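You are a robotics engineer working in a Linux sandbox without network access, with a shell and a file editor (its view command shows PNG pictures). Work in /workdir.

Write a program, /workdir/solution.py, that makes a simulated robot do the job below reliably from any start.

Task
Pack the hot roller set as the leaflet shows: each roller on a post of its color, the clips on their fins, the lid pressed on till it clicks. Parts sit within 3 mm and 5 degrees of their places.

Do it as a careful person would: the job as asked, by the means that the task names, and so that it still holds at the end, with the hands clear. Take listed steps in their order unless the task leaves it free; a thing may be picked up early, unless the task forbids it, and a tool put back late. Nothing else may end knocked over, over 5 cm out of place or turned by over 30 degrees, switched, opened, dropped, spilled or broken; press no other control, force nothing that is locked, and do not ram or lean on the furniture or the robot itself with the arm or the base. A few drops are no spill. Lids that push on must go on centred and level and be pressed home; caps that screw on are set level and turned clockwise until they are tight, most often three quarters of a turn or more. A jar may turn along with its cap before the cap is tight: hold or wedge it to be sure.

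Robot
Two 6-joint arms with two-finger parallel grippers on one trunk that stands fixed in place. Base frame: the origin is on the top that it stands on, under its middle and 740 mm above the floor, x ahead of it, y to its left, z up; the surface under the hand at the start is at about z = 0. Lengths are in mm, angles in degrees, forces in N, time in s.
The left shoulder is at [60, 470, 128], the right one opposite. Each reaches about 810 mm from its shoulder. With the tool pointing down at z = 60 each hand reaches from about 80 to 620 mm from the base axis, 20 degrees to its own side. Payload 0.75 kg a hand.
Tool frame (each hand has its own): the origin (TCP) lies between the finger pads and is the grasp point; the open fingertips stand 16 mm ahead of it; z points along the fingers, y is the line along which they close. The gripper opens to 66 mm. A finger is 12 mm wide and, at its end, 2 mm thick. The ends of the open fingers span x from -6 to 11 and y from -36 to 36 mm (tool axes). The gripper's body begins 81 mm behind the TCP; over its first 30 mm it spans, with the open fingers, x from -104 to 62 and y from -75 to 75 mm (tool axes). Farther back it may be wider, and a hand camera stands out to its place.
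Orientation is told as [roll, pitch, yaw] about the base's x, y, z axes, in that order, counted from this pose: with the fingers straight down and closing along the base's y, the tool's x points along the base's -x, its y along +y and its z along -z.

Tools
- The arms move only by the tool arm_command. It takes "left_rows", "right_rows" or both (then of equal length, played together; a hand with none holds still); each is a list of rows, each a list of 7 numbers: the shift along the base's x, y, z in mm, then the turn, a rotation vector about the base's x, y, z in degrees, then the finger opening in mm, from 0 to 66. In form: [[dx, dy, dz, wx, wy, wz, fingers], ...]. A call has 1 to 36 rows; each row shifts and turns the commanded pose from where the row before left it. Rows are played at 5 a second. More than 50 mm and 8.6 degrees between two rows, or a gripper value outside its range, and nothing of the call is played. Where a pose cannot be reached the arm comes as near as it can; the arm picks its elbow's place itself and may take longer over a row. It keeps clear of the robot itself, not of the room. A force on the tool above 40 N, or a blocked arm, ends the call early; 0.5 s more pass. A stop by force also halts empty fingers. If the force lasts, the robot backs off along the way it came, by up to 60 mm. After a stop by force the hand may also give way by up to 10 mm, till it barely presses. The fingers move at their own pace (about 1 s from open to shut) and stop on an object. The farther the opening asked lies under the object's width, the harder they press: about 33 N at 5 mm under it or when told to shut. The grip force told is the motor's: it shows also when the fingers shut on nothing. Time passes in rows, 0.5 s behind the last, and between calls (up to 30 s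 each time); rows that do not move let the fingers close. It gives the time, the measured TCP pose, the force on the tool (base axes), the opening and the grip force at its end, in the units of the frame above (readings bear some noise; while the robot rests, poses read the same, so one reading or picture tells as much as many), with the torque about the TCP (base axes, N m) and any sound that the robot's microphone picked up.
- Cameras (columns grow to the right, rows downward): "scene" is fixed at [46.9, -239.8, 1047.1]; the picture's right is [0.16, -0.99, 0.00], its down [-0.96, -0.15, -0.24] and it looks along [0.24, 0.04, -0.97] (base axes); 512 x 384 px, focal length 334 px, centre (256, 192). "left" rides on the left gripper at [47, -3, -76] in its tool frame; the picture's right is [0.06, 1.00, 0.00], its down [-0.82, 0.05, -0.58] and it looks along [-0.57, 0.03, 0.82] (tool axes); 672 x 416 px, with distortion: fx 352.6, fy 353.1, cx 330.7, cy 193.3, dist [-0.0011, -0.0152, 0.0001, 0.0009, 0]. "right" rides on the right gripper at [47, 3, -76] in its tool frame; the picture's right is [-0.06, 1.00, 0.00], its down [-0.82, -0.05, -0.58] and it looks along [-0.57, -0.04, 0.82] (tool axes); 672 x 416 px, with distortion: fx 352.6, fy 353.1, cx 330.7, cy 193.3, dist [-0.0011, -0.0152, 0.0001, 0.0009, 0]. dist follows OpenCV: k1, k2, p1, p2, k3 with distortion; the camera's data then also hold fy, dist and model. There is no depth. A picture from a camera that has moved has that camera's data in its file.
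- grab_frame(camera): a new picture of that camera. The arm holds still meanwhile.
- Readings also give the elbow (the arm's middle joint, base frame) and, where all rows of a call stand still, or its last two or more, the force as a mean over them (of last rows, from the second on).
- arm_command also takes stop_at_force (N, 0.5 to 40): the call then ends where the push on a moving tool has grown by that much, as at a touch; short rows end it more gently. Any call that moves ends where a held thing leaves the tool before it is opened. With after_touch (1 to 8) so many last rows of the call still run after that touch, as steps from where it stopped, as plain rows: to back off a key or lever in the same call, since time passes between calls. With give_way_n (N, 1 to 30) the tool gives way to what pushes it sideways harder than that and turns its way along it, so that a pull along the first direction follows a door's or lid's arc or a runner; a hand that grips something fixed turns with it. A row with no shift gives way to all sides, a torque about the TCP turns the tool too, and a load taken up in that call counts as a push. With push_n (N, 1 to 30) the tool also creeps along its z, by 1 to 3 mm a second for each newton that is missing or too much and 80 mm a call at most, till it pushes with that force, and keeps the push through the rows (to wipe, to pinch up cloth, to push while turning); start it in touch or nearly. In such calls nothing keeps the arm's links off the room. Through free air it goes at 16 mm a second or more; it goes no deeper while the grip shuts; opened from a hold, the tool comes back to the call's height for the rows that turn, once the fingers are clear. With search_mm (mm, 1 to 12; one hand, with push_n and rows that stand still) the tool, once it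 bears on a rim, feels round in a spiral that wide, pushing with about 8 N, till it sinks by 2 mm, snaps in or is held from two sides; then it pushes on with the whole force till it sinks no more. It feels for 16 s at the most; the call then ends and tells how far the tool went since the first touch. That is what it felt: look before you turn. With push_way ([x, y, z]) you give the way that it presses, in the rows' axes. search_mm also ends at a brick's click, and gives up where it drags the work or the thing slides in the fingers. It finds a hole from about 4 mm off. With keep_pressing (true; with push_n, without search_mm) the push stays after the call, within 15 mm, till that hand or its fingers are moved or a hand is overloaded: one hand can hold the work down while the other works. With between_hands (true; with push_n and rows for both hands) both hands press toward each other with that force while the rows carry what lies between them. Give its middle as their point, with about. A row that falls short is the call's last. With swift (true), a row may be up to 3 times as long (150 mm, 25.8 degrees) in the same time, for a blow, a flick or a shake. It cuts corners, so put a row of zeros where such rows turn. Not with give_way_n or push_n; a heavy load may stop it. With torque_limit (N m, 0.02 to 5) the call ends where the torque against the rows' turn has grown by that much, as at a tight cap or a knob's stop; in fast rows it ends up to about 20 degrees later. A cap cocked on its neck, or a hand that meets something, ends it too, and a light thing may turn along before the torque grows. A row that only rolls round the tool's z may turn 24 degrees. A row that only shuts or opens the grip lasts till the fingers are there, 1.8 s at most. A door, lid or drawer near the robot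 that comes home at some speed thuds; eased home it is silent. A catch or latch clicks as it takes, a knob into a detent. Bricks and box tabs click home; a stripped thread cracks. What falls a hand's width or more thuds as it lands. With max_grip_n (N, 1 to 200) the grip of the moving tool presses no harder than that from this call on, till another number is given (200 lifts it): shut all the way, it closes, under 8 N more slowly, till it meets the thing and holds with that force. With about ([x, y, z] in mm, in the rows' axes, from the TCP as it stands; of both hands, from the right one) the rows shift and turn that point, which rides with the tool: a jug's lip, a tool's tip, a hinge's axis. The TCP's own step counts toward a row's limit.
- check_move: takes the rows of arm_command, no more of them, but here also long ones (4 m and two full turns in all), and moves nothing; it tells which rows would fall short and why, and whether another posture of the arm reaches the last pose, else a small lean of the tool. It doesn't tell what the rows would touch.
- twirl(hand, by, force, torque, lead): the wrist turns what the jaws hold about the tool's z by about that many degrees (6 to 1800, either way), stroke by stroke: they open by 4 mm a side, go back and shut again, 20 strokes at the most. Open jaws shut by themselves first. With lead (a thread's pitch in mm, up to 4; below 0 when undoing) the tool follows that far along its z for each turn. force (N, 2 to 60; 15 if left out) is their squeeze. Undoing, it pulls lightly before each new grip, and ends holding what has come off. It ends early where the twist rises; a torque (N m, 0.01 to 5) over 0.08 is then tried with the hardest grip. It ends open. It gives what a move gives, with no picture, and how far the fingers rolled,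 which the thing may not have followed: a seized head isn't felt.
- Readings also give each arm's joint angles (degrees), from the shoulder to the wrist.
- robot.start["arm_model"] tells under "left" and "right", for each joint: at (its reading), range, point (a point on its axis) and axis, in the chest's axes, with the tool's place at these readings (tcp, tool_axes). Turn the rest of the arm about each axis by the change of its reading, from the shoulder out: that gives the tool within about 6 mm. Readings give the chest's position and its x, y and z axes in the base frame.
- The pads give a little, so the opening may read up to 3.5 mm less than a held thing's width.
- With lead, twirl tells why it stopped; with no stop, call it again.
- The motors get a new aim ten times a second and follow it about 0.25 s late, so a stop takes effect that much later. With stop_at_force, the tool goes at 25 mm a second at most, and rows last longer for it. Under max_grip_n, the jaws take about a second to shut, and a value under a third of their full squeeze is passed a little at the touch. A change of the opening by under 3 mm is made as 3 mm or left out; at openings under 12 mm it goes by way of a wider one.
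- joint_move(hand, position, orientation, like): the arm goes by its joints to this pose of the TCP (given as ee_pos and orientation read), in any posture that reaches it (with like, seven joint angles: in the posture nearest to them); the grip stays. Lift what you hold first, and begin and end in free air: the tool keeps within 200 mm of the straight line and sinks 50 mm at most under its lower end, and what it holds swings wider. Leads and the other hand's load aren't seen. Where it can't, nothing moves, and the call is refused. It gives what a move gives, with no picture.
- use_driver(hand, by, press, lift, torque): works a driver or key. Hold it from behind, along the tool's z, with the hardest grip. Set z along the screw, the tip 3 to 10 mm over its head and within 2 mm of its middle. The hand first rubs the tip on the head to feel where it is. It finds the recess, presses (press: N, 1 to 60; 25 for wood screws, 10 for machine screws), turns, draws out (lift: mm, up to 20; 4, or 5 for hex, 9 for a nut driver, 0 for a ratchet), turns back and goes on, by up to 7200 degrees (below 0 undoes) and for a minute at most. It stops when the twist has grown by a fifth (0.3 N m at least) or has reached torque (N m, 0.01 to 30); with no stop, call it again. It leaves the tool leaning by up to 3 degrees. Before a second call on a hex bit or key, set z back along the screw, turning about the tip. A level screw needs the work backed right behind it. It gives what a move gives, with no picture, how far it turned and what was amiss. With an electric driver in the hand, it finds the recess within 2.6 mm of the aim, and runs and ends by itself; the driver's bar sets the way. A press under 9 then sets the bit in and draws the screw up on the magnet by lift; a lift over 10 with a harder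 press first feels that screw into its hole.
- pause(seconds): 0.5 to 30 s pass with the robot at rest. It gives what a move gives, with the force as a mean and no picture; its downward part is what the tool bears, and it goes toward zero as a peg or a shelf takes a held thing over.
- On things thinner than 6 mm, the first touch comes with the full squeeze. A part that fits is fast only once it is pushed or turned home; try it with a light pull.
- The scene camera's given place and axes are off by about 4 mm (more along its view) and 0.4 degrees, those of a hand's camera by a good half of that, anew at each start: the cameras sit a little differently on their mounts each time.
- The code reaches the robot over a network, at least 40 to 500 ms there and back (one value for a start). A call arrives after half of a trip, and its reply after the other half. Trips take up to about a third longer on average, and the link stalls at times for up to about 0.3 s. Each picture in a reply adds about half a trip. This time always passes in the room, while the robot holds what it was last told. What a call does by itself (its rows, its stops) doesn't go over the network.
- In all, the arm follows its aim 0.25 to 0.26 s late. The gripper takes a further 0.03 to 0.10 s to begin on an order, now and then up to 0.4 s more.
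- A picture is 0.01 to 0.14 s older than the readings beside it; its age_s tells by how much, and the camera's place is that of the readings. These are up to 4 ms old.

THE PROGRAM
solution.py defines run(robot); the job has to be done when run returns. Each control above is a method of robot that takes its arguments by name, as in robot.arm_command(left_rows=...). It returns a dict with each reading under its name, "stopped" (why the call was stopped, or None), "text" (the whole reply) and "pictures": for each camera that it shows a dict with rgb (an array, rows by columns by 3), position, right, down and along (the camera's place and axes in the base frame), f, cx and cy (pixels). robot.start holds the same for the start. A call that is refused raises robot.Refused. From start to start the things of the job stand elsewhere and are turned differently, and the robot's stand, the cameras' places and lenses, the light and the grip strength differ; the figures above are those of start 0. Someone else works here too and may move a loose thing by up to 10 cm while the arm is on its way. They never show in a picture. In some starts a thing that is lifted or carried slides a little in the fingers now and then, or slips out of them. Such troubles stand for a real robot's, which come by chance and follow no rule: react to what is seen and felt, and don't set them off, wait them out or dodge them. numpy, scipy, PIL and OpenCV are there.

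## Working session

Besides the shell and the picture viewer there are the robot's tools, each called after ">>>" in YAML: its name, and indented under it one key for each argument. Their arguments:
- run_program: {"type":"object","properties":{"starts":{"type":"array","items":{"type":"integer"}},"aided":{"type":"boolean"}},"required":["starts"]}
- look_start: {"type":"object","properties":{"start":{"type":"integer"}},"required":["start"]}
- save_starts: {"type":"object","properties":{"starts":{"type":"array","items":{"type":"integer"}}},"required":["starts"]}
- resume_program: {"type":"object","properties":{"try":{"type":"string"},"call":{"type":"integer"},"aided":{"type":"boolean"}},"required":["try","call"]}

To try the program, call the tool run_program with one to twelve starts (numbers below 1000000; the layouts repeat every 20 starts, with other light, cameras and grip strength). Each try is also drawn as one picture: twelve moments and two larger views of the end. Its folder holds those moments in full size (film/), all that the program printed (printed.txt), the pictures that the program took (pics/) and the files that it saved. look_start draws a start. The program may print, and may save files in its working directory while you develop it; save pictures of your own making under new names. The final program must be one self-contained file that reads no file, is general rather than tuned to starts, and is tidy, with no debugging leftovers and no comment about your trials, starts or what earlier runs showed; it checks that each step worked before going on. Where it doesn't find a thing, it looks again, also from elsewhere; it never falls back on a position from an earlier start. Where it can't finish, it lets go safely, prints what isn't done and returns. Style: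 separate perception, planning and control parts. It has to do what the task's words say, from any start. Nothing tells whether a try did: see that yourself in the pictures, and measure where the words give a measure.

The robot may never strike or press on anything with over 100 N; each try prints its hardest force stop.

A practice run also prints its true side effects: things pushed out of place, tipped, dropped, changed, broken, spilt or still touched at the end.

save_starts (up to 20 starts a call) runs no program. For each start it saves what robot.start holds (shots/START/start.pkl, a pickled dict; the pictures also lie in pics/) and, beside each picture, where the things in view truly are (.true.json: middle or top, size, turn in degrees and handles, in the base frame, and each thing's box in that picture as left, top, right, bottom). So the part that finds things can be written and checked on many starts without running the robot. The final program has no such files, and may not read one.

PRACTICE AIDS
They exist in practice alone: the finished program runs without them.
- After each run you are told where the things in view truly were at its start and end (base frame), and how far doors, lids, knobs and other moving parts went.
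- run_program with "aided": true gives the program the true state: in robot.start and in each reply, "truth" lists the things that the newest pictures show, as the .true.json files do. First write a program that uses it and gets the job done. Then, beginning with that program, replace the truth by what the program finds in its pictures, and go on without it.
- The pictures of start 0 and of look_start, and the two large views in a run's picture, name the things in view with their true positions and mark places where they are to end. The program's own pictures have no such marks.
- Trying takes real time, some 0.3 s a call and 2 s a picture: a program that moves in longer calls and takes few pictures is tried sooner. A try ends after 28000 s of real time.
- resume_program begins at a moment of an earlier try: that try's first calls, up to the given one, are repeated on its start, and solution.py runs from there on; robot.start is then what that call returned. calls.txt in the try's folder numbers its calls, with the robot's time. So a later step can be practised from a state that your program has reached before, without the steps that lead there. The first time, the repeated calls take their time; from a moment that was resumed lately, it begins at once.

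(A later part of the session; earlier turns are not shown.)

>>> run_program:
  starts: [389,390,391,392,393,394,395,396,397,398,399,400]
  aided: false

```text
start 389: the program ran to its end; ended at 589 s after 354 calls; force stops 0; side effects: none; picture: runs/040_start389/film.png
truly, at the start (base frame, mm): large hot roller middle [300.0, -418.0, 42.0], turned 110.0 degrees; large hot roller middle [364.0, -371.0, 41.0], turned 10.0 degrees; large hot roller middle [366.0, -244.0, 41.0], turned -112.0 degrees; medium hot roller middle [377.0, -309.0, 41.0], turned 56.0 degrees; medium hot roller middle [464.0, -242.0, 41.0], turned -81.0 degrees; medium hot roller middle [465.0, -417.0, 42.0], turned -163.0 degrees; small hot roller middle [421.0, -248.0, 41.0], turned 164.0 degrees; small hot roller middle [216.0, -419.0, 42.0], turned 40.0 degrees; small hot roller middle [368.0, -422.0, 42.0], turned 2.0 degrees; roller clip middle [253.0, -245.0, 28.0], turned -78.0 degrees; roller clip middle [201.0, -237.0, 28.0], turned -15.0 degrees; roller clip middle [515.0, -357.0, 28.0], turned 67.0 degrees; roller case lid middle [381.0, 209.0, 59.0], turned -81.0 degrees; bamboo drain grid middle [450.0, 478.0, 19.0], turned -2.0 degrees; lavender guest soap middle [417.0, 380.0, 19.0], turned -86.0 degrees; lavender guest soap middle [483.0, 380.0, 19.0], turned -93.0 degrees
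truly, at the end (base frame, mm): large hot roller middle [402.0, -10.0, 83.0], turned 159.0 degrees; large hot roller middle [403.0, -93.0, 83.0], turned 74.0 degrees; large hot roller middle [402.0, -51.0, 83.0], turned -81.0 degrees; medium hot roller middle [352.0, -52.0, 83.0], turned 87.0 degrees; medium hot roller middle [352.0, -94.0, 83.0], turned -8.0 degrees; medium hot roller middle [352.0, -9.0, 83.0], turned -103.0 degrees; small hot roller middle [308.0, -10.0, 83.0], turned 178.0 degrees; small hot roller middle [308.0, -94.0, 83.0], turned -37.0 degrees; small hot roller middle [308.0, -52.0, 83.0], turned 37.0 degrees; roller clip middle [406.0, -149.0, 70.0], turned -89.0 degrees; roller clip middle [358.0, -148.0, 70.0], turned -90.0 degrees; roller clip middle [310.0, -149.0, 70.0], turned 90.0 degrees; roller case lid middle [358.0, -79.0, 94.0], turned -90.0 degrees; blue guest towel middle [349.0, -602.0, 22.0], its own corners [[425.0, -699.0, 3.0], [329.0, -636.0, 3.0], [217.0, -639.0, 34.0], [401.0, -454.0, 13.0]], 31% lying open; bamboo drain grid middle [450.0, 478.0, 19.0], turned -2.0 degrees; soap board middle [563.0, 430.0, 4.0], turned -90.0 degrees
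The set is packed and shut.

start 390: the program ran to its end; ended at 636 s after 378 calls; force stops 0; side effects: none; picture: runs/040_start390/film.png
truly, at the start (base frame, mm): large hot roller middle [483.0, -195.0, 41.0], turned 80.0 degrees; large hot roller middle [510.0, -292.0, 41.0], turned -89.0 degrees; large hot roller middle [324.0, -197.0, 41.0], turned 16.0 degrees; medium hot roller middle [298.0, -118.0, 41.0], turned 102.0 degrees; medium hot roller middle [396.0, -274.0, 41.0], turned 169.0 degrees; medium hot roller middle [262.0, -323.0, 42.0], turned 154.0 degrees; small hot roller middle [351.0, -253.0, 41.0], turned -138.0 degrees; small hot roller middle [408.0, -198.0, 41.0], turned -90.0 degrees; small hot roller middle [398.0, -332.0, 42.0], turned 79.0 degrees; roller clip middle [258.0, -221.0, 28.0], turned -31.0 degrees; roller clip middle [146.0, -166.0, 19.0], turned -24.0 degrees; roller clip middle [214.0, -316.0, 29.0], turned 167.0 degrees; roller case lid middle [398.0, 260.0, 59.0], turned -87.0 degrees; hot roller case middle [358.0, 20.0, 52.0], turned -90.0 degrees; roller board middle [358.0, 20.0, 5.0], turned -90.0 degrees; hot roller leaflet middle [637.0, 5.0, 133.0], turned -90.0 degrees
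truly, at the end (base frame, mm): large hot roller middle [402.0, 48.0, 83.0], turned 100.0 degrees; large hot roller middle [402.0, 6.0, 83.0], turned -46.0 degrees; large hot roller middle [402.0, 91.0, 83.0], turned 74.0 degrees; medium hot roller middle [352.0, 91.0, 83.0], turned 112.0 degrees; medium hot roller middle [352.0, 7.0, 83.0], turned 165.0 degrees; medium hot roller middle [352.0, 48.0, 83.0], turned -175.0 degrees; small hot roller middle [308.0, 6.0, 83.0], turned -99.0 degrees; small hot roller middle [308.0, 90.0, 83.0], turned -72.0 degrees; small hot roller middle [308.0, 48.0, 83.0], turned 102.0 degrees; roller clip middle [408.0, -48.0, 70.0], turned -90.0 degrees; roller clip middle [359.0, -48.0, 70.0], turned -90.0 degrees; roller clip middle [312.0, -48.0, 70.0], turned 90.0 degrees; roller case lid middle [358.0, 20.0, 94.0], turned -90.0 degrees; blue guest towel middle [349.0, -502.0, 22.0], its own corners [[425.0, -599.0, 3.0], [329.0, -536.0, 3.0], [217.0, -539.0, 34.0], [402.0, -354.0, 13.0]], 30% lying open; lavender guest soap middle [417.0, 480.0, 19.0], turned -86.0 degrees; lavender guest soap middle [483.0, 480.0, 19.0], turned -93.0 degrees
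The set is packed and shut.

start 391: the simulator could not run this start; take another

start 392: the program ran to its end; ended at 669 s after 357 calls; force stops 0; side effects: none; picture: runs/040_start392/film.png
truly, at the start (base frame, mm): large hot roller middle [469.0, -209.0, 41.0], turned -128.0 degrees; large hot roller middle [344.0, -394.0, 42.0], turned 109.0 degrees; large hot roller middle [448.0, -416.0, 42.0], turned 170.0 degrees; medium hot roller middle [470.0, -314.0, 41.0], turned -82.0 degrees; medium hot roller middle [397.0, -245.0, 41.0], turned -90.0 degrees; medium hot roller middle [517.0, -395.0, 42.0], turned -144.0 degrees; small hot roller middle [394.0, -292.0, 41.0], turned -149.0 degrees; small hot roller middle [311.0, -322.0, 41.0], turned 161.0 degrees; small hot roller middle [331.0, -227.0, 41.0], turned 38.0 degrees; roller clip middle [181.0, -304.0, 24.0], turned 84.0 degrees; roller clip middle [175.0, -240.0, 23.0], turned 84.0 degrees; roller clip middle [267.0, -411.0, 29.0], turned 5.0 degrees; roller case lid middle [398.0, 198.0, 59.0], turned -84.0 degrees; bamboo drain grid middle [450.0, 478.0, 19.0], turned -2.0 degrees; lavender guest soap middle [417.0, 380.0, 19.0], turned -86.0 degrees; lavender guest soap middle [483.0, 380.0, 19.0], turned -93.0 degrees
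truly, at the end (base frame, mm): large hot roller middle [402.0, -10.0, 83.0], turned -92.0 degrees; large hot roller middle [402.0, -52.0, 83.0], turned 154.0 degrees; large hot roller middle [402.0, -94.0, 83.0], turned -143.0 degrees; medium hot roller middle [352.0, -51.0, 83.0], turned -38.0 degrees; medium hot roller middle [351.0, -94.0, 83.0], turned -58.0 degrees; medium hot roller middle [352.0, -10.0, 83.0], turned -87.0 degrees; small hot roller middle [308.0, -10.0, 83.0], turned -136.0 degrees; small hot roller middle [308.0, -94.0, 83.0], turned -140.0 degrees; small hot roller middle [308.0, -52.0, 83.0], turned 37.0 degrees; roller clip middle [309.0, -149.0, 70.0], turned 90.0 degrees; roller clip middle [404.0, -149.0, 70.0], turned 90.0 degrees; roller clip middle [357.0, -149.0, 70.0], turned -90.0 degrees; roller case lid middle [358.0, -80.0, 94.0], turned -90.0 degrees; blue guest towel middle [349.0, -602.0, 22.0], its own corners [[425.0, -699.0, 3.0], [329.0, -636.0, 3.0], [217.0, -639.0, 34.0], [402.0, -454.0, 13.0]], 30% lying open; bamboo drain grid middle [450.0, 478.0, 19.0], turned -2.0 degrees; soap board middle [563.0, 430.0, 4.0], turned -90.0 degrees
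The set is packed and shut.

start 393: the program ran to its end; ended at 649 s after 399 calls; force stops 0; side effects: none; picture: runs/040_start393/film.png
truly, at the start (base frame, mm): large hot roller middle [461.0, -122.0, 41.0], turned 87.0 degrees; large hot roller middle [428.0, -326.0, 42.0], turned -76.0 degrees; large hot roller middle [335.0, -197.0, 41.0], turned 177.0 degrees; medium hot roller middle [481.0, -196.0, 41.0], turned 49.0 degrees; medium hot roller middle [362.0, -323.0, 42.0], turned -72.0 degrees; medium hot roller middle [497.0, -259.0, 42.0], turned -12.0 degrees; small hot roller middle [305.0, -273.0, 42.0], turned 101.0 degrees; small hot roller middle [310.0, -316.0, 42.0], turned -134.0 degrees; small hot roller middle [399.0, -131.0, 41.0], turned -34.0 degrees; roller clip middle [160.0, -156.0, 19.0], turned 153.0 degrees; roller clip middle [242.0, -219.0, 28.0], turned 23.0 degrees; roller clip middle [399.0, -201.0, 28.0], turned 84.0 degrees; roller case lid middle [402.0, 309.0, 59.0], turned 99.0 degrees; hot roller case middle [358.0, 20.0, 52.0], turned -90.0 degrees; roller board middle [358.0, 20.0, 5.0], turned -90.0 degrees; hot roller leaflet middle [642.0, 1.0, 133.0], turned -88.0 degrees
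truly, at the end (base frame, mm): large hot roller middle [402.0, 49.0, 83.0], turned 116.0 degrees; large hot roller middle [402.0, 7.0, 83.0], turned -29.0 degrees; large hot roller middle [402.0, 91.0, 83.0], turned -120.0 degrees; medium hot roller middle [352.0, 49.0, 83.0], turned 79.0 degrees; medium hot roller middle [352.0, 91.0, 83.0], turned 24.0 degrees; medium hot roller middle [352.0, 7.0, 83.0], turned 20.0 degrees; small hot roller middle [309.0, 7.0, 83.0], turned 145.0 degrees; small hot roller middle [308.0, 48.0, 83.0], turned -105.0 degrees; small hot roller middle [308.0, 90.0, 83.0], turned -14.0 degrees; roller clip middle [359.0, -48.0, 70.0], turned 90.0 degrees; roller clip middle [311.0, -48.0, 70.0], turned -90.0 degrees; roller clip middle [407.0, -48.0, 70.0], turned 90.0 degrees; roller case lid middle [358.0, 21.0, 94.0], turned 90.0 degrees; blue guest towel middle [349.0, -502.0, 22.0], its own corners [[425.0, -599.0, 3.0], [329.0, -536.0, 3.0], [217.0, -539.0, 34.0], [402.0, -353.0, 13.0]], 30% lying open; lavender guest soap middle [417.0, 480.0, 19.0], turned -86.0 degrees; bamboo drain grid middle [450.0, 578.0, 19.0], turned -2.0 degrees
The set is packed and shut.

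start 394: the program ran to its end; ended at 1036 s after 482 calls; force stops 0; side effects: none; picture: runs/040_start394/film.png
truly, at the start (base frame, mm): large hot roller middle [463.0, -95.0, 41.0], turned -90.0 degrees; large hot roller middle [425.0, -214.0, 42.0], turned -9.0 degrees; large hot roller middle [490.0, -224.0, 42.0], turned -100.0 degrees; medium hot roller middle [470.0, -150.0, 41.0], turned -117.0 degrees; medium hot roller middle [458.0, -276.0, 42.0], turned 129.0 degrees; medium hot roller middle [246.0, -279.0, 42.0], turned 102.0 degrees; small hot roller middle [238.0, -234.0, 42.0], turned -60.0 degrees; small hot roller middle [397.0, -159.0, 41.0], turned -90.0 degrees; small hot roller middle [331.0, -95.0, 41.0], turned -90.0 degrees; roller clip middle [253.0, -95.0, 28.0], turned -78.0 degrees; roller clip middle [158.0, -139.0, 19.0], turned 25.0 degrees; roller clip middle [385.0, -100.0, 28.0], turned 0.0 degrees; roller case lid middle [370.0, 353.0, 59.0], turned 111.0 degrees; hot roller case middle [358.0, 70.0, 52.0], turned -90.0 degrees; roller board middle [358.0, 70.0, 5.0], turned -90.0 degrees; hot roller leaflet middle [643.0, 40.0, 133.0], turned -89.0 degrees
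truly, at the end (base frame, mm): large hot roller middle [403.0, 57.0, 83.0], turned -45.0 degrees; large hot roller middle [402.0, 141.0, 83.0], turned 63.0 degrees; large hot roller middle [402.0, 99.0, 83.0], turned -89.0 degrees; medium hot roller middle [352.0, 57.0, 83.0], turned -99.0 degrees; medium hot roller middle [352.0, 141.0, 83.0], turned -138.0 degrees; medium hot roller middle [352.0, 99.0, 83.0], turned 124.0 degrees; small hot roller middle [308.0, 56.0, 83.0], turned -52.0 degrees; small hot roller middle [308.0, 99.0, 83.0], turned -79.0 degrees; small hot roller middle [308.0, 141.0, 83.0], turned -94.0 degrees; roller clip middle [309.0, 1.0, 70.0], turned -90.0 degrees; roller clip middle [360.0, 1.0, 70.0], turned 90.0 degrees; roller clip middle [408.0, 3.0, 70.0], turned -90.0 degrees; roller case lid middle [358.0, 71.0, 94.0], turned 91.0 degrees; blue guest towel middle [348.0, -452.0, 22.0], its own corners [[424.0, -550.0, 3.0], [329.0, -487.0, 3.0], [216.0, -489.0, 34.0], [401.0, -304.0, 13.0]], 30% lying open; lavender guest soap middle [417.0, 530.0, 19.0], turned -86.0 degrees; lavender guest soap middle [483.0, 530.0, 19.0], turned -93.0 degrees
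purple roller 3: the purple roller cannot be taken as it lies
The set is packed and shut.

start 395: the program ran to its end; ended at 577 s after 352 calls; force stops 0; side effects: none; picture: runs/040_start395/film.png
truly, at the start (base frame, mm): large hot roller middle [342.0, -262.0, 41.0], turned 115.0 degrees; large hot roller middle [544.0, -319.0, 32.0], turned -27.0 degrees; large hot roller middle [311.0, -323.0, 42.0], turned -21.0 degrees; medium hot roller middle [494.0, -259.0, 41.0], turned -105.0 degrees; medium hot roller middle [351.0, -175.0, 41.0], turned -2.0 degrees; medium hot roller middle [470.0, -319.0, 42.0], turned 70.0 degrees; small hot roller middle [364.0, -371.0, 42.0], turned -62.0 degrees; small hot roller middle [215.0, -372.0, 42.0], turned -105.0 degrees; small hot roller middle [392.0, -230.0, 41.0], turned -65.0 degrees; roller clip middle [185.0, -243.0, 25.0], turned 106.0 degrees; roller clip middle [253.0, -259.0, 28.0], turned -105.0 degrees; roller clip middle [388.0, -328.0, 29.0], turned -95.0 degrees; roller case lid middle [357.0, 278.0, 59.0], turned -168.0 degrees; hot roller case middle [358.0, -30.0, 52.0], turned -90.0 degrees; roller board middle [358.0, -30.0, 5.0], turned -90.0 degrees; blue guest towel middle [349.0, -552.0, 22.0], its own corners [[425.0, -649.0, 3.0], [329.0, -586.0, 3.0], [217.0, -589.0, 35.0], [402.0, -405.0, 13.0]], 30% lying open
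truly, at the end (base frame, mm): large hot roller middle [402.0, 40.0, 83.0], turned 132.0 degrees; large hot roller middle [402.0, -43.0, 83.0], turned 8.0 degrees; large hot roller middle [402.0, -1.0, 83.0], turned 9.0 degrees; medium hot roller middle [352.0, -43.0, 83.0], turned -66.0 degrees; medium hot roller middle [352.0, -1.0, 83.0], turned 12.0 degrees; medium hot roller middle [352.0, 40.0, 83.0], turned 116.0 degrees; small hot roller middle [308.0, -2.0, 83.0], turned -41.0 degrees; small hot roller middle [308.0, -44.0, 83.0], turned 164.0 degrees; small hot roller middle [308.0, 40.0, 83.0], turned -45.0 degrees; roller clip middle [309.0, -98.0, 70.0], turned 90.0 degrees; roller clip middle [407.0, -98.0, 70.0], turned -90.0 degrees; roller clip middle [359.0, -99.0, 70.0], turned -90.0 degrees; roller case lid middle [358.0, -30.0, 94.0], turned 90.0 degrees; blue guest towel middle [349.0, -552.0, 22.0], its own corners [[425.0, -649.0, 3.0], [329.0, -586.0, 3.0], [217.0, -589.0, 34.0], [402.0, -404.0, 13.0]], 30% lying open; lavender guest soap middle [417.0, 430.0, 19.0], turned -86.0 degrees; bamboo drain grid middle [450.0, 528.0, 19.0], turned -2.0 degrees
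The set is packed and shut.

start 396: the program ran to its end; ended at 739 s after 396 calls; force stops 0; side effects: none; picture: runs/040_start396/film.png
truly, at the start (base frame, mm): large hot roller middle [421.0, -128.0, 41.0], turned 5.0 degrees; large hot roller middle [390.0, -302.0, 42.0], turned -53.0 degrees; large hot roller middle [353.0, -143.0, 42.0], turned 91.0 degrees; medium hot roller middle [452.0, -280.0, 42.0], turned 6.0 degrees; medium hot roller middle [387.0, -193.0, 42.0], turned 3.0 degrees; medium hot roller middle [511.0, -289.0, 42.0], turned 79.0 degrees; small hot roller middle [496.0, -210.0, 42.0], turned 23.0 degrees; small hot roller middle [305.0, -319.0, 42.0], turned -89.0 degrees; small hot roller middle [480.0, -110.0, 41.0], turned -70.0 degrees; roller clip middle [203.0, -149.0, 29.0], turned 21.0 degrees; roller clip middle [134.0, -149.0, 19.0], turned 105.0 degrees; roller clip middle [300.0, -124.0, 28.0], turned -6.0 degrees; roller case lid middle [387.0, 313.0, 59.0], turned -13.0 degrees; hot roller case middle [358.0, 20.0, 53.0], turned -90.0 degrees; roller board middle [358.0, 20.0, 5.0], turned -90.0 degrees; hot roller leaflet middle [636.0, 15.0, 133.0], turned -89.0 degrees
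truly, at the end (base frame, mm): large hot roller middle [402.0, 49.0, 83.0], turned 23.0 degrees; large hot roller middle [402.0, 7.0, 83.0], turned -16.0 degrees; large hot roller middle [402.0, 91.0, 83.0], turned 154.0 degrees; medium hot roller middle [352.0, 49.0, 83.0], turned 35.0 degrees; medium hot roller middle [353.0, 91.0, 83.0], turned 71.0 degrees; medium hot roller middle [353.0, 7.0, 83.0], turned 126.0 degrees; small hot roller middle [308.0, 49.0, 83.0], turned 52.0 degrees; small hot roller middle [309.0, 7.0, 83.0], turned -49.0 degrees; small hot roller middle [309.0, 90.0, 83.0], turned -50.0 degrees; roller clip middle [407.0, -48.0, 70.0], turned -90.0 degrees; roller clip middle [312.0, -48.0, 70.0], turned 90.0 degrees; roller clip middle [359.0, -48.0, 70.0], turned -90.0 degrees; roller case lid middle [359.0, 21.0, 94.0], turned -90.0 degrees; blue guest towel middle [348.0, -502.0, 22.0], its own corners [[424.0, -600.0, 3.0], [329.0, -537.0, 3.0], [217.0, -539.0, 35.0], [401.0, -354.0, 13.0]], 31% lying open; lavender guest soap middle [417.0, 480.0, 19.0], turned -86.0 degrees; bamboo drain grid middle [450.0, 578.0, 19.0], turned -2.0 degrees
The set is packed and shut.

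start 397: the program ran to its end; ended at 941 s after 455 calls; force stops 0; side effects: none; picture: runs/040_start397/film.png
truly, at the start (base frame, mm): large hot roller middle [376.0, -81.0, 41.0], turned 79.0 degrees; large hot roller middle [512.0, -209.0, 41.0], turned -137.0 degrees; large hot roller middle [331.0, -159.0, 41.0], turned -90.0 degrees; medium hot roller middle [317.0, -274.0, 42.0], turned 174.0 degrees; medium hot roller middle [436.0, -172.0, 41.0], turned 124.0 degrees; medium hot roller middle [248.0, -256.0, 42.0], turned 29.0 degrees; small hot roller middle [425.0, -70.0, 41.0], turned -166.0 degrees; small hot roller middle [460.0, -233.0, 42.0], turned 120.0 degrees; small hot roller middle [494.0, -62.0, 41.0], turned -137.0 degrees; roller clip middle [130.0, -139.0, 19.0], turned 63.0 degrees; roller clip middle [207.0, -97.0, 28.0], turned 6.0 degrees; roller clip middle [378.0, -272.0, 29.0], turned -104.0 degrees; roller case lid middle [358.0, 305.0, 59.0], turned 0.0 degrees; hot roller case middle [358.0, 70.0, 52.0], turned -90.0 degrees; roller board middle [358.0, 70.0, 5.0], turned -90.0 degrees; blue guest towel middle [348.0, -452.0, 22.0], its own corners [[424.0, -550.0, 3.0], [329.0, -487.0, 3.0], [217.0, -489.0, 35.0], [402.0, -304.0, 13.0]], 30% lying open
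truly, at the end (base frame, mm): large hot roller middle [403.0, 140.0, 83.0], turned 90.0 degrees; large hot roller middle [402.0, 56.0, 83.0], turned -103.0 degrees; large hot roller middle [402.0, 98.0, 83.0], turned -69.0 degrees; medium hot roller middle [352.0, 56.0, 83.0], turned -156.0 degrees; medium hot roller middle [352.0, 98.0, 83.0], turned 151.0 degrees; medium hot roller middle [352.0, 140.0, 83.0], turned 112.0 degrees; small hot roller middle [308.0, 98.0, 83.0], turned -156.0 degrees; small hot roller middle [308.0, 140.0, 83.0], turned -138.0 degrees; small hot roller middle [308.0, 56.0, 83.0], turned -125.0 degrees; roller clip middle [311.0, 1.0, 70.0], turned -90.0 degrees; roller clip middle [360.0, 1.0, 70.0], turned 90.0 degrees; roller clip middle [408.0, 1.0, 70.0], turned 90.0 degrees; roller case lid middle [358.0, 70.0, 94.0], turned -90.0 degrees; blue guest towel middle [348.0, -452.0, 22.0], its own corners [[424.0, -550.0, 3.0], [329.0, -487.0, 3.0], [216.0, -489.0, 34.0], [401.0, -304.0, 13.0]], 31% lying open; lavender guest soap middle [417.0, 530.0, 19.0], turned -86.0 degrees; soap board middle [563.0, 580.0, 4.0], turned -90.0 degrees
The set is packed and shut.

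start 398: the program ran to its end; ended at 759 s after 371 calls; force stops 0; side effects: none; picture: runs/040_start398/film.png
truly, at the start (base frame, mm): large hot roller middle [379.0, -277.0, 41.0], turned 58.0 degrees; large hot roller middle [501.0, -324.0, 42.0], turned 117.0 degrees; large hot roller middle [318.0, -308.0, 41.0], turned 13.0 degrees; medium hot roller middle [368.0, -363.0, 42.0], turned 6.0 degrees; medium hot roller middle [472.0, -238.0, 41.0], turned -148.0 degrees; medium hot roller middle [448.0, -190.0, 41.0], turned -8.0 degrees; small hot roller middle [430.0, -292.0, 41.0], turned 11.0 degrees; small hot roller middle [491.0, -189.0, 41.0], turned 169.0 degrees; small hot roller middle [331.0, -195.0, 41.0], turned -90.0 degrees; roller clip middle [159.0, -180.0, 11.0], turned 141.0 degrees; roller clip middle [259.0, -212.0, 28.0], turned 159.0 degrees; roller clip middle [252.0, -347.0, 29.0], turned -34.0 degrees; roller case lid middle [358.0, 205.0, 59.0], turned 0.0 degrees; hot roller case middle [358.0, -30.0, 52.0], turned -90.0 degrees; roller board middle [358.0, -30.0, 5.0], turned -90.0 degrees; blue guest towel middle [349.0, -552.0, 22.0], its own corners [[425.0, -649.0, 3.0], [329.0, -586.0, 3.0], [217.0, -589.0, 35.0], [402.0, -404.0, 13.0]], 30% lying open
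truly, at the end (base frame, mm): large hot roller middle [402.0, -2.0, 83.0], turned 94.0 degrees; large hot roller middle [402.0, 40.0, 83.0], turned 169.0 degrees; large hot roller middle [402.0, -44.0, 83.0], turned 46.0 degrees; medium hot roller middle [352.0, -2.0, 83.0], turned 59.0 degrees; medium hot roller middle [352.0, 41.0, 83.0], turned -120.0 degrees; medium hot roller middle [352.0, -44.0, 83.0], turned 22.0 degrees; small hot roller middle [308.0, -44.0, 83.0], turned 28.0 degrees; small hot roller middle [308.0, 40.0, 83.0], turned -159.0 degrees; small hot roller middle [308.0, -2.0, 83.0], turned -98.0 degrees; roller clip middle [310.0, -99.0, 70.0], turned -90.0 degrees; roller clip middle [407.0, -98.0, 70.0], turned 90.0 degrees; roller clip middle [359.0, -99.0, 70.0], turned -90.0 degrees; roller case lid middle [358.0, -30.0, 94.0], turned -90.0 degrees; blue guest towel middle [349.0, -552.0, 22.0], its own corners [[425.0, -649.0, 3.0], [329.0, -586.0, 3.0], [217.0, -589.0, 34.0], [402.0, -404.0, 13.0]], 30% lying open; lavender guest soap middle [417.0, 430.0, 19.0], turned -86.0 degrees; soap board middle [563.0, 480.0, 4.0], turned -90.0 degrees
The set is packed and shut.

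start 399: the program ran to its end; ended at 694 s after 398 calls; force stops 0; side effects: none; picture: runs/040_start399/film.png
truly, at the start (base frame, mm): large hot roller middle [479.0, -107.0, 41.0], turned -61.0 degrees; large hot roller middle [443.0, -179.0, 41.0], turned 5.0 degrees; large hot roller middle [379.0, -218.0, 41.0], turned 172.0 degrees; medium hot roller middle [240.0, -323.0, 41.0], turned 23.0 degrees; medium hot roller middle [378.0, -324.0, 41.0], turned -102.0 degrees; medium hot roller middle [317.0, -156.0, 41.0], turned 134.0 degrees; small hot roller middle [325.0, -280.0, 41.0], turned -26.0 degrees; small hot roller middle [400.0, -172.0, 41.0], turned -5.0 degrees; small hot roller middle [494.0, -184.0, 41.0], turned -69.0 degrees; roller clip middle [249.0, -198.0, 28.0], turned 60.0 degrees; roller clip middle [146.0, -187.0, 19.0], turned -168.0 degrees; roller clip middle [253.0, -273.0, 28.0], turned -84.0 degrees; roller case lid middle [400.0, 256.0, 59.0], turned 92.0 degrees; hot roller case middle [358.0, 20.0, 52.0], turned -90.0 degrees; roller board middle [358.0, 20.0, 5.0], turned -90.0 degrees; blue guest towel middle [348.0, -502.0, 22.0], its own corners [[424.0, -600.0, 3.0], [329.0, -537.0, 3.0], [217.0, -539.0, 35.0], [402.0, -354.0, 13.0]], 30% lying open
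truly, at the end (base frame, mm): large hot roller middle [402.0, 48.0, 83.0], turned -40.0 degrees; large hot roller middle [401.0, 6.0, 83.0], turned 77.0 degrees; large hot roller middle [402.0, 90.0, 83.0], turned -127.0 degrees; medium hot roller middle [351.0, 91.0, 83.0], turned 85.0 degrees; medium hot roller middle [352.0, 6.0, 83.0], turned -74.0 degrees; medium hot roller middle [352.0, 48.0, 83.0], turned 150.0 degrees; small hot roller middle [307.0, 6.0, 83.0], turned 18.0 degrees; small hot roller middle [308.0, 48.0, 83.0], turned 10.0 degrees; small hot roller middle [307.0, 89.0, 83.0], turned -47.0 degrees; roller clip middle [308.0, -49.0, 70.0], turned 89.0 degrees; roller clip middle [358.0, -49.0, 70.0], turned 89.0 degrees; roller clip middle [405.0, -49.0, 70.0], turned -90.0 degrees; roller case lid middle [358.0, 20.0, 94.0], turned 90.0 degrees; blue guest towel middle [348.0, -502.0, 22.0], its own corners [[424.0, -600.0, 3.0], [329.0, -537.0, 3.0], [216.0, -539.0, 34.0], [401.0, -354.0, 13.0]], 30% lying open; lavender guest soap middle [417.0, 480.0, 19.0], turned -86.0 degrees; bamboo drain grid middle [450.0, 578.0, 19.0], turned -2.0 degrees
The set is packed and shut.

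start 400: the program ran to its end; ended at 1603 s after 568 calls; force stops 0; side effects: none; picture: runs/040_start400/film.png
truly, at the start (base frame, mm): large hot roller middle [302.0, -202.0, 41.0], turned 36.0 degrees; large hot roller middle [386.0, -261.0, 41.0], turned -48.0 degrees; large hot roller middle [475.0, -216.0, 41.0], turned -175.0 degrees; medium hot roller middle [517.0, -307.0, 42.0], turned -155.0 degrees; medium hot roller middle [423.0, -199.0, 41.0], turned 117.0 degrees; medium hot roller middle [305.0, -374.0, 42.0], turned -90.0 degrees; small hot roller middle [166.0, -366.0, 11.0], turned 87.0 degrees; small hot roller middle [358.0, -181.0, 41.0], turned -162.0 degrees; small hot roller middle [354.0, -372.0, 42.0], turned -34.0 degrees; roller clip middle [137.0, -191.0, 19.0], turned 25.0 degrees; roller clip middle [215.0, -242.0, 28.0], turned -25.0 degrees; roller clip middle [285.0, -321.0, 29.0], turned 23.0 degrees; roller case lid middle [352.0, 191.0, 59.0], turned 179.0 degrees; lavender guest soap middle [417.0, 430.0, 19.0], turned -86.0 degrees; bamboo drain grid middle [450.0, 528.0, 19.0], turned -2.0 degrees; lavender guest soap middle [483.0, 430.0, 19.0], turned -93.0 degrees
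truly, at the end (base frame, mm): large hot roller middle [402.0, -2.0, 83.0], turned 55.0 degrees; large hot roller middle [402.0, -43.0, 83.0], turned -29.0 degrees; large hot roller middle [402.0, 40.0, 83.0], turned -87.0 degrees; medium hot roller middle [352.0, 40.0, 83.0], turned -115.0 degrees; medium hot roller middle [351.0, -2.0, 83.0], turned 134.0 degrees; medium hot roller middle [352.0, -43.0, 83.0], turned -31.0 degrees; small hot roller middle [307.0, -44.0, 83.0], turned 148.0 degrees; small hot roller middle [308.0, 40.0, 83.0], turned -151.0 degrees; small hot roller middle [308.0, -2.0, 83.0], turned -28.0 degrees; roller clip middle [358.0, -98.0, 70.0], turned -90.0 degrees; roller clip middle [310.0, -99.0, 70.0], turned 90.0 degrees; roller clip middle [406.0, -99.0, 70.0], turned -90.0 degrees; roller case lid middle [358.0, -30.0, 94.0], turned 91.0 degrees; blue guest towel middle [349.0, -552.0, 22.0], its own corners [[425.0, -649.0, 3.0], [329.0, -586.0, 3.0], [217.0, -589.0, 34.0], [402.0, -404.0, 13.0]], 30% lying open; lavender guest soap middle [417.0, 430.0, 19.0], turned -86.0 degrees; lavender guest soap middle [483.0, 430.0, 19.0], turned -93.0 degrees
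teal roller 1: the teal roller does not go home
teal roller 1: the teal roller is no longer where it was
teal roller 2: something is in the way of taking the teal roller
clip 1: the clip slipped out of the hand
clip 3: the clip is no longer where it was
The set is packed and shut.
```

```bash
cd /workdir; echo 391:; cat runs/040_start391/printed.txt; ls runs/040_start391/pics/*.png | wc -l; python3 - <<'E'
from PIL import Image, ImageDraw
import glob,os
fs=sorted(glob.glob('runs/040_start400/pics/*.png'))[21:51]
W=Image.new('RGB',(1680,1248))
for i,f in enumerate(fs):
    im=Image.open(f).resize((336,208)); ImageDraw.Draw(im).text((4,4),os.path.basename(f),fill=(255,0,0)); W.paste(im,(336*(i%5),208*(i//5)))
W.save('/tmp/chk.png')
E
```

```text
391:
teal roller 3: the teal roller slipped out of the hand
115
```

View /tmp/chk.png

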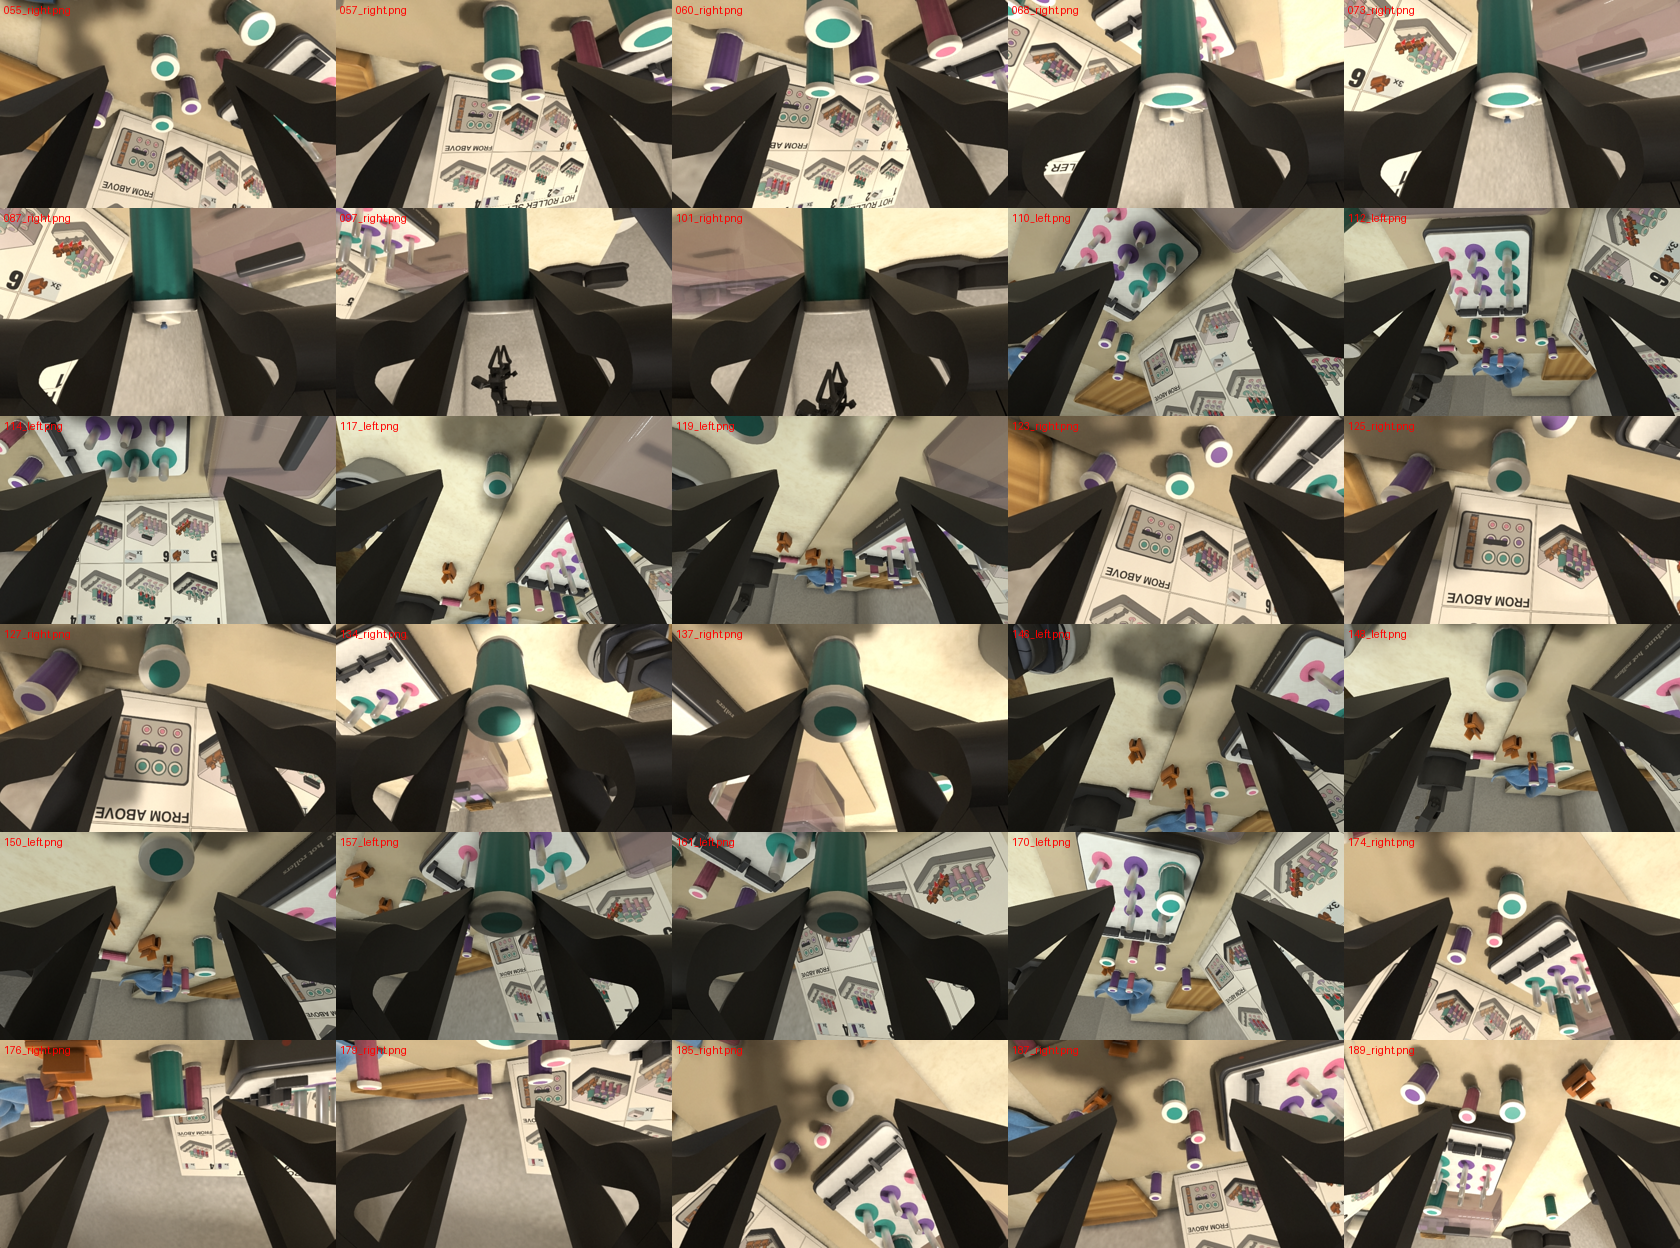

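>>> run_program:
  starts: [391]
  aided: false

```text
start 391: the program ran to its end; ended at 923 s after 484 calls; force stops 0; side effects: none; picture: runs/041_start391/film.png
truly, at the start (base frame, mm): large hot roller middle [488.0, -107.0, 41.0], turned 97.0 degrees; large hot roller middle [413.0, -244.0, 42.0], turned 49.0 degrees; large hot roller middle [300.0, -157.0, 41.0], turned -53.0 degrees; medium hot roller middle [448.0, -186.0, 42.0], turned -61.0 degrees; medium hot roller middle [371.0, -67.0, 41.0], turned 173.0 degrees; medium hot roller middle [229.0, -269.0, 42.0], turned 163.0 degrees; small hot roller middle [321.0, -265.0, 42.0], turned 121.0 degrees; small hot roller middle [315.0, -72.0, 41.0], turned -169.0 degrees; small hot roller middle [466.0, -238.0, 42.0], turned -74.0 degrees; roller clip middle [199.0, -158.0, 28.0], turned -155.0 degrees; roller clip middle [238.0, -121.0, 28.0], turned -75.0 degrees; roller clip middle [253.0, -223.0, 29.0], turned -84.0 degrees; roller case lid middle [375.0, 358.0, 59.0], turned 99.0 degrees; hot roller case middle [358.0, 70.0, 52.0], turned -90.0 degrees; roller board middle [358.0, 70.0, 5.0], turned -90.0 degrees; blue guest towel middle [348.0, -452.0, 22.0], its own corners [[424.0, -550.0, 3.0], [329.0, -487.0, 3.0], [217.0, -489.0, 35.0], [401.0, -304.0, 13.0]], 30% lying open
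truly, at the end (base frame, mm): large hot roller middle [402.0, 99.0, 83.0], turned 123.0 degrees; large hot roller middle [402.0, 56.0, 83.0], turned 95.0 degrees; large hot roller middle [402.0, 140.0, 83.0], turned 11.0 degrees; medium hot roller middle [352.0, 57.0, 83.0], turned 82.0 degrees; medium hot roller middle [352.0, 141.0, 83.0], turned -163.0 degrees; medium hot roller middle [352.0, 99.0, 83.0], turned 168.0 degrees; small hot roller middle [308.0, 56.0, 83.0], turned 149.0 degrees; small hot roller middle [308.0, 140.0, 83.0], turned -153.0 degrees; small hot roller middle [308.0, 98.0, 83.0], turned -49.0 degrees; roller clip middle [406.0, 1.0, 70.0], turned -90.0 degrees; roller clip middle [312.0, 2.0, 70.0], turned -90.0 degrees; roller clip middle [359.0, 2.0, 70.0], turned 90.0 degrees; roller case lid middle [358.0, 70.0, 94.0], turned 90.0 degrees; blue guest towel middle [348.0, -452.0, 22.0], its own corners [[424.0, -550.0, 3.0], [329.0, -487.0, 3.0], [216.0, -489.0, 35.0], [401.0, -304.0, 13.0]], 30% lying open; lavender guest soap middle [417.0, 530.0, 19.0], turned -86.0 degrees; lavender guest soap middle [483.0, 530.0, 19.0], turned -93.0 degrees
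teal roller 2: the teal roller is no longer where it was
purple roller 1: the purple roller slipped out of the hand
lid: the lid slipped out of the hand
The set is packed and shut.
```

```bash
cd /workdir && cmp solution.py runs/040_start400/solution.py && cmp solution.py runs/037_start312/solution.py && echo "same build" && python3 /tmp/unused.py && grep -n "open(\|pickle\|truth" solution.py; for d in runs/037_* runs/038_* runs/039_* runs/040_* runs/041_*; do [ -f $d/film.png ] && echo "$d $(grep -c slipped $d/printed.txt) $(grep -c 'no longer' $d/printed.txt) $(grep -c 'does not\|cannot\|in the way' $d/printed.txt) $(grep -c 'packed and shut' $d/printed.txt)"; done | awk '{n++; s+=$2; t+=($2>0); m+=$3; o+=$4; k+=$5} END {print n" whole tries; slips "s" in "t" tries; moved "m"; other "o"; shut "k}'; cat runs/03[789]_*/printed.txt runs/04[01]_*/printed.txt | grep -v "packed\|no longer\|slipped"
```

```text
same build
unused def run
print 2132 print(f"{slot.name}: {setback}")
print 2152 print(f"On a last look, {setback}")
print 2178 print(reason)
print 2180 print("Not in place: " + ", ".join(slot.name for slot in missing) if missing else "The set is packed and shut.")
print 2188 print(f"Cannot go on: {reason}")
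33 whole tries; slips 10 in 7 tries; moved 9; other 7; shut 33
purple roller 3: the purple roller cannot be put in as it sits in the hand
clip 2: the clip does not sit right
clip 1: the clip does not sit right
clip 2: the clip cannot be put in as it sits in the hand
purple roller 3: the purple roller cannot be taken as it lies
teal roller 1: the teal roller does not go home
teal roller 2: something is in the way of taking the teal roller
```

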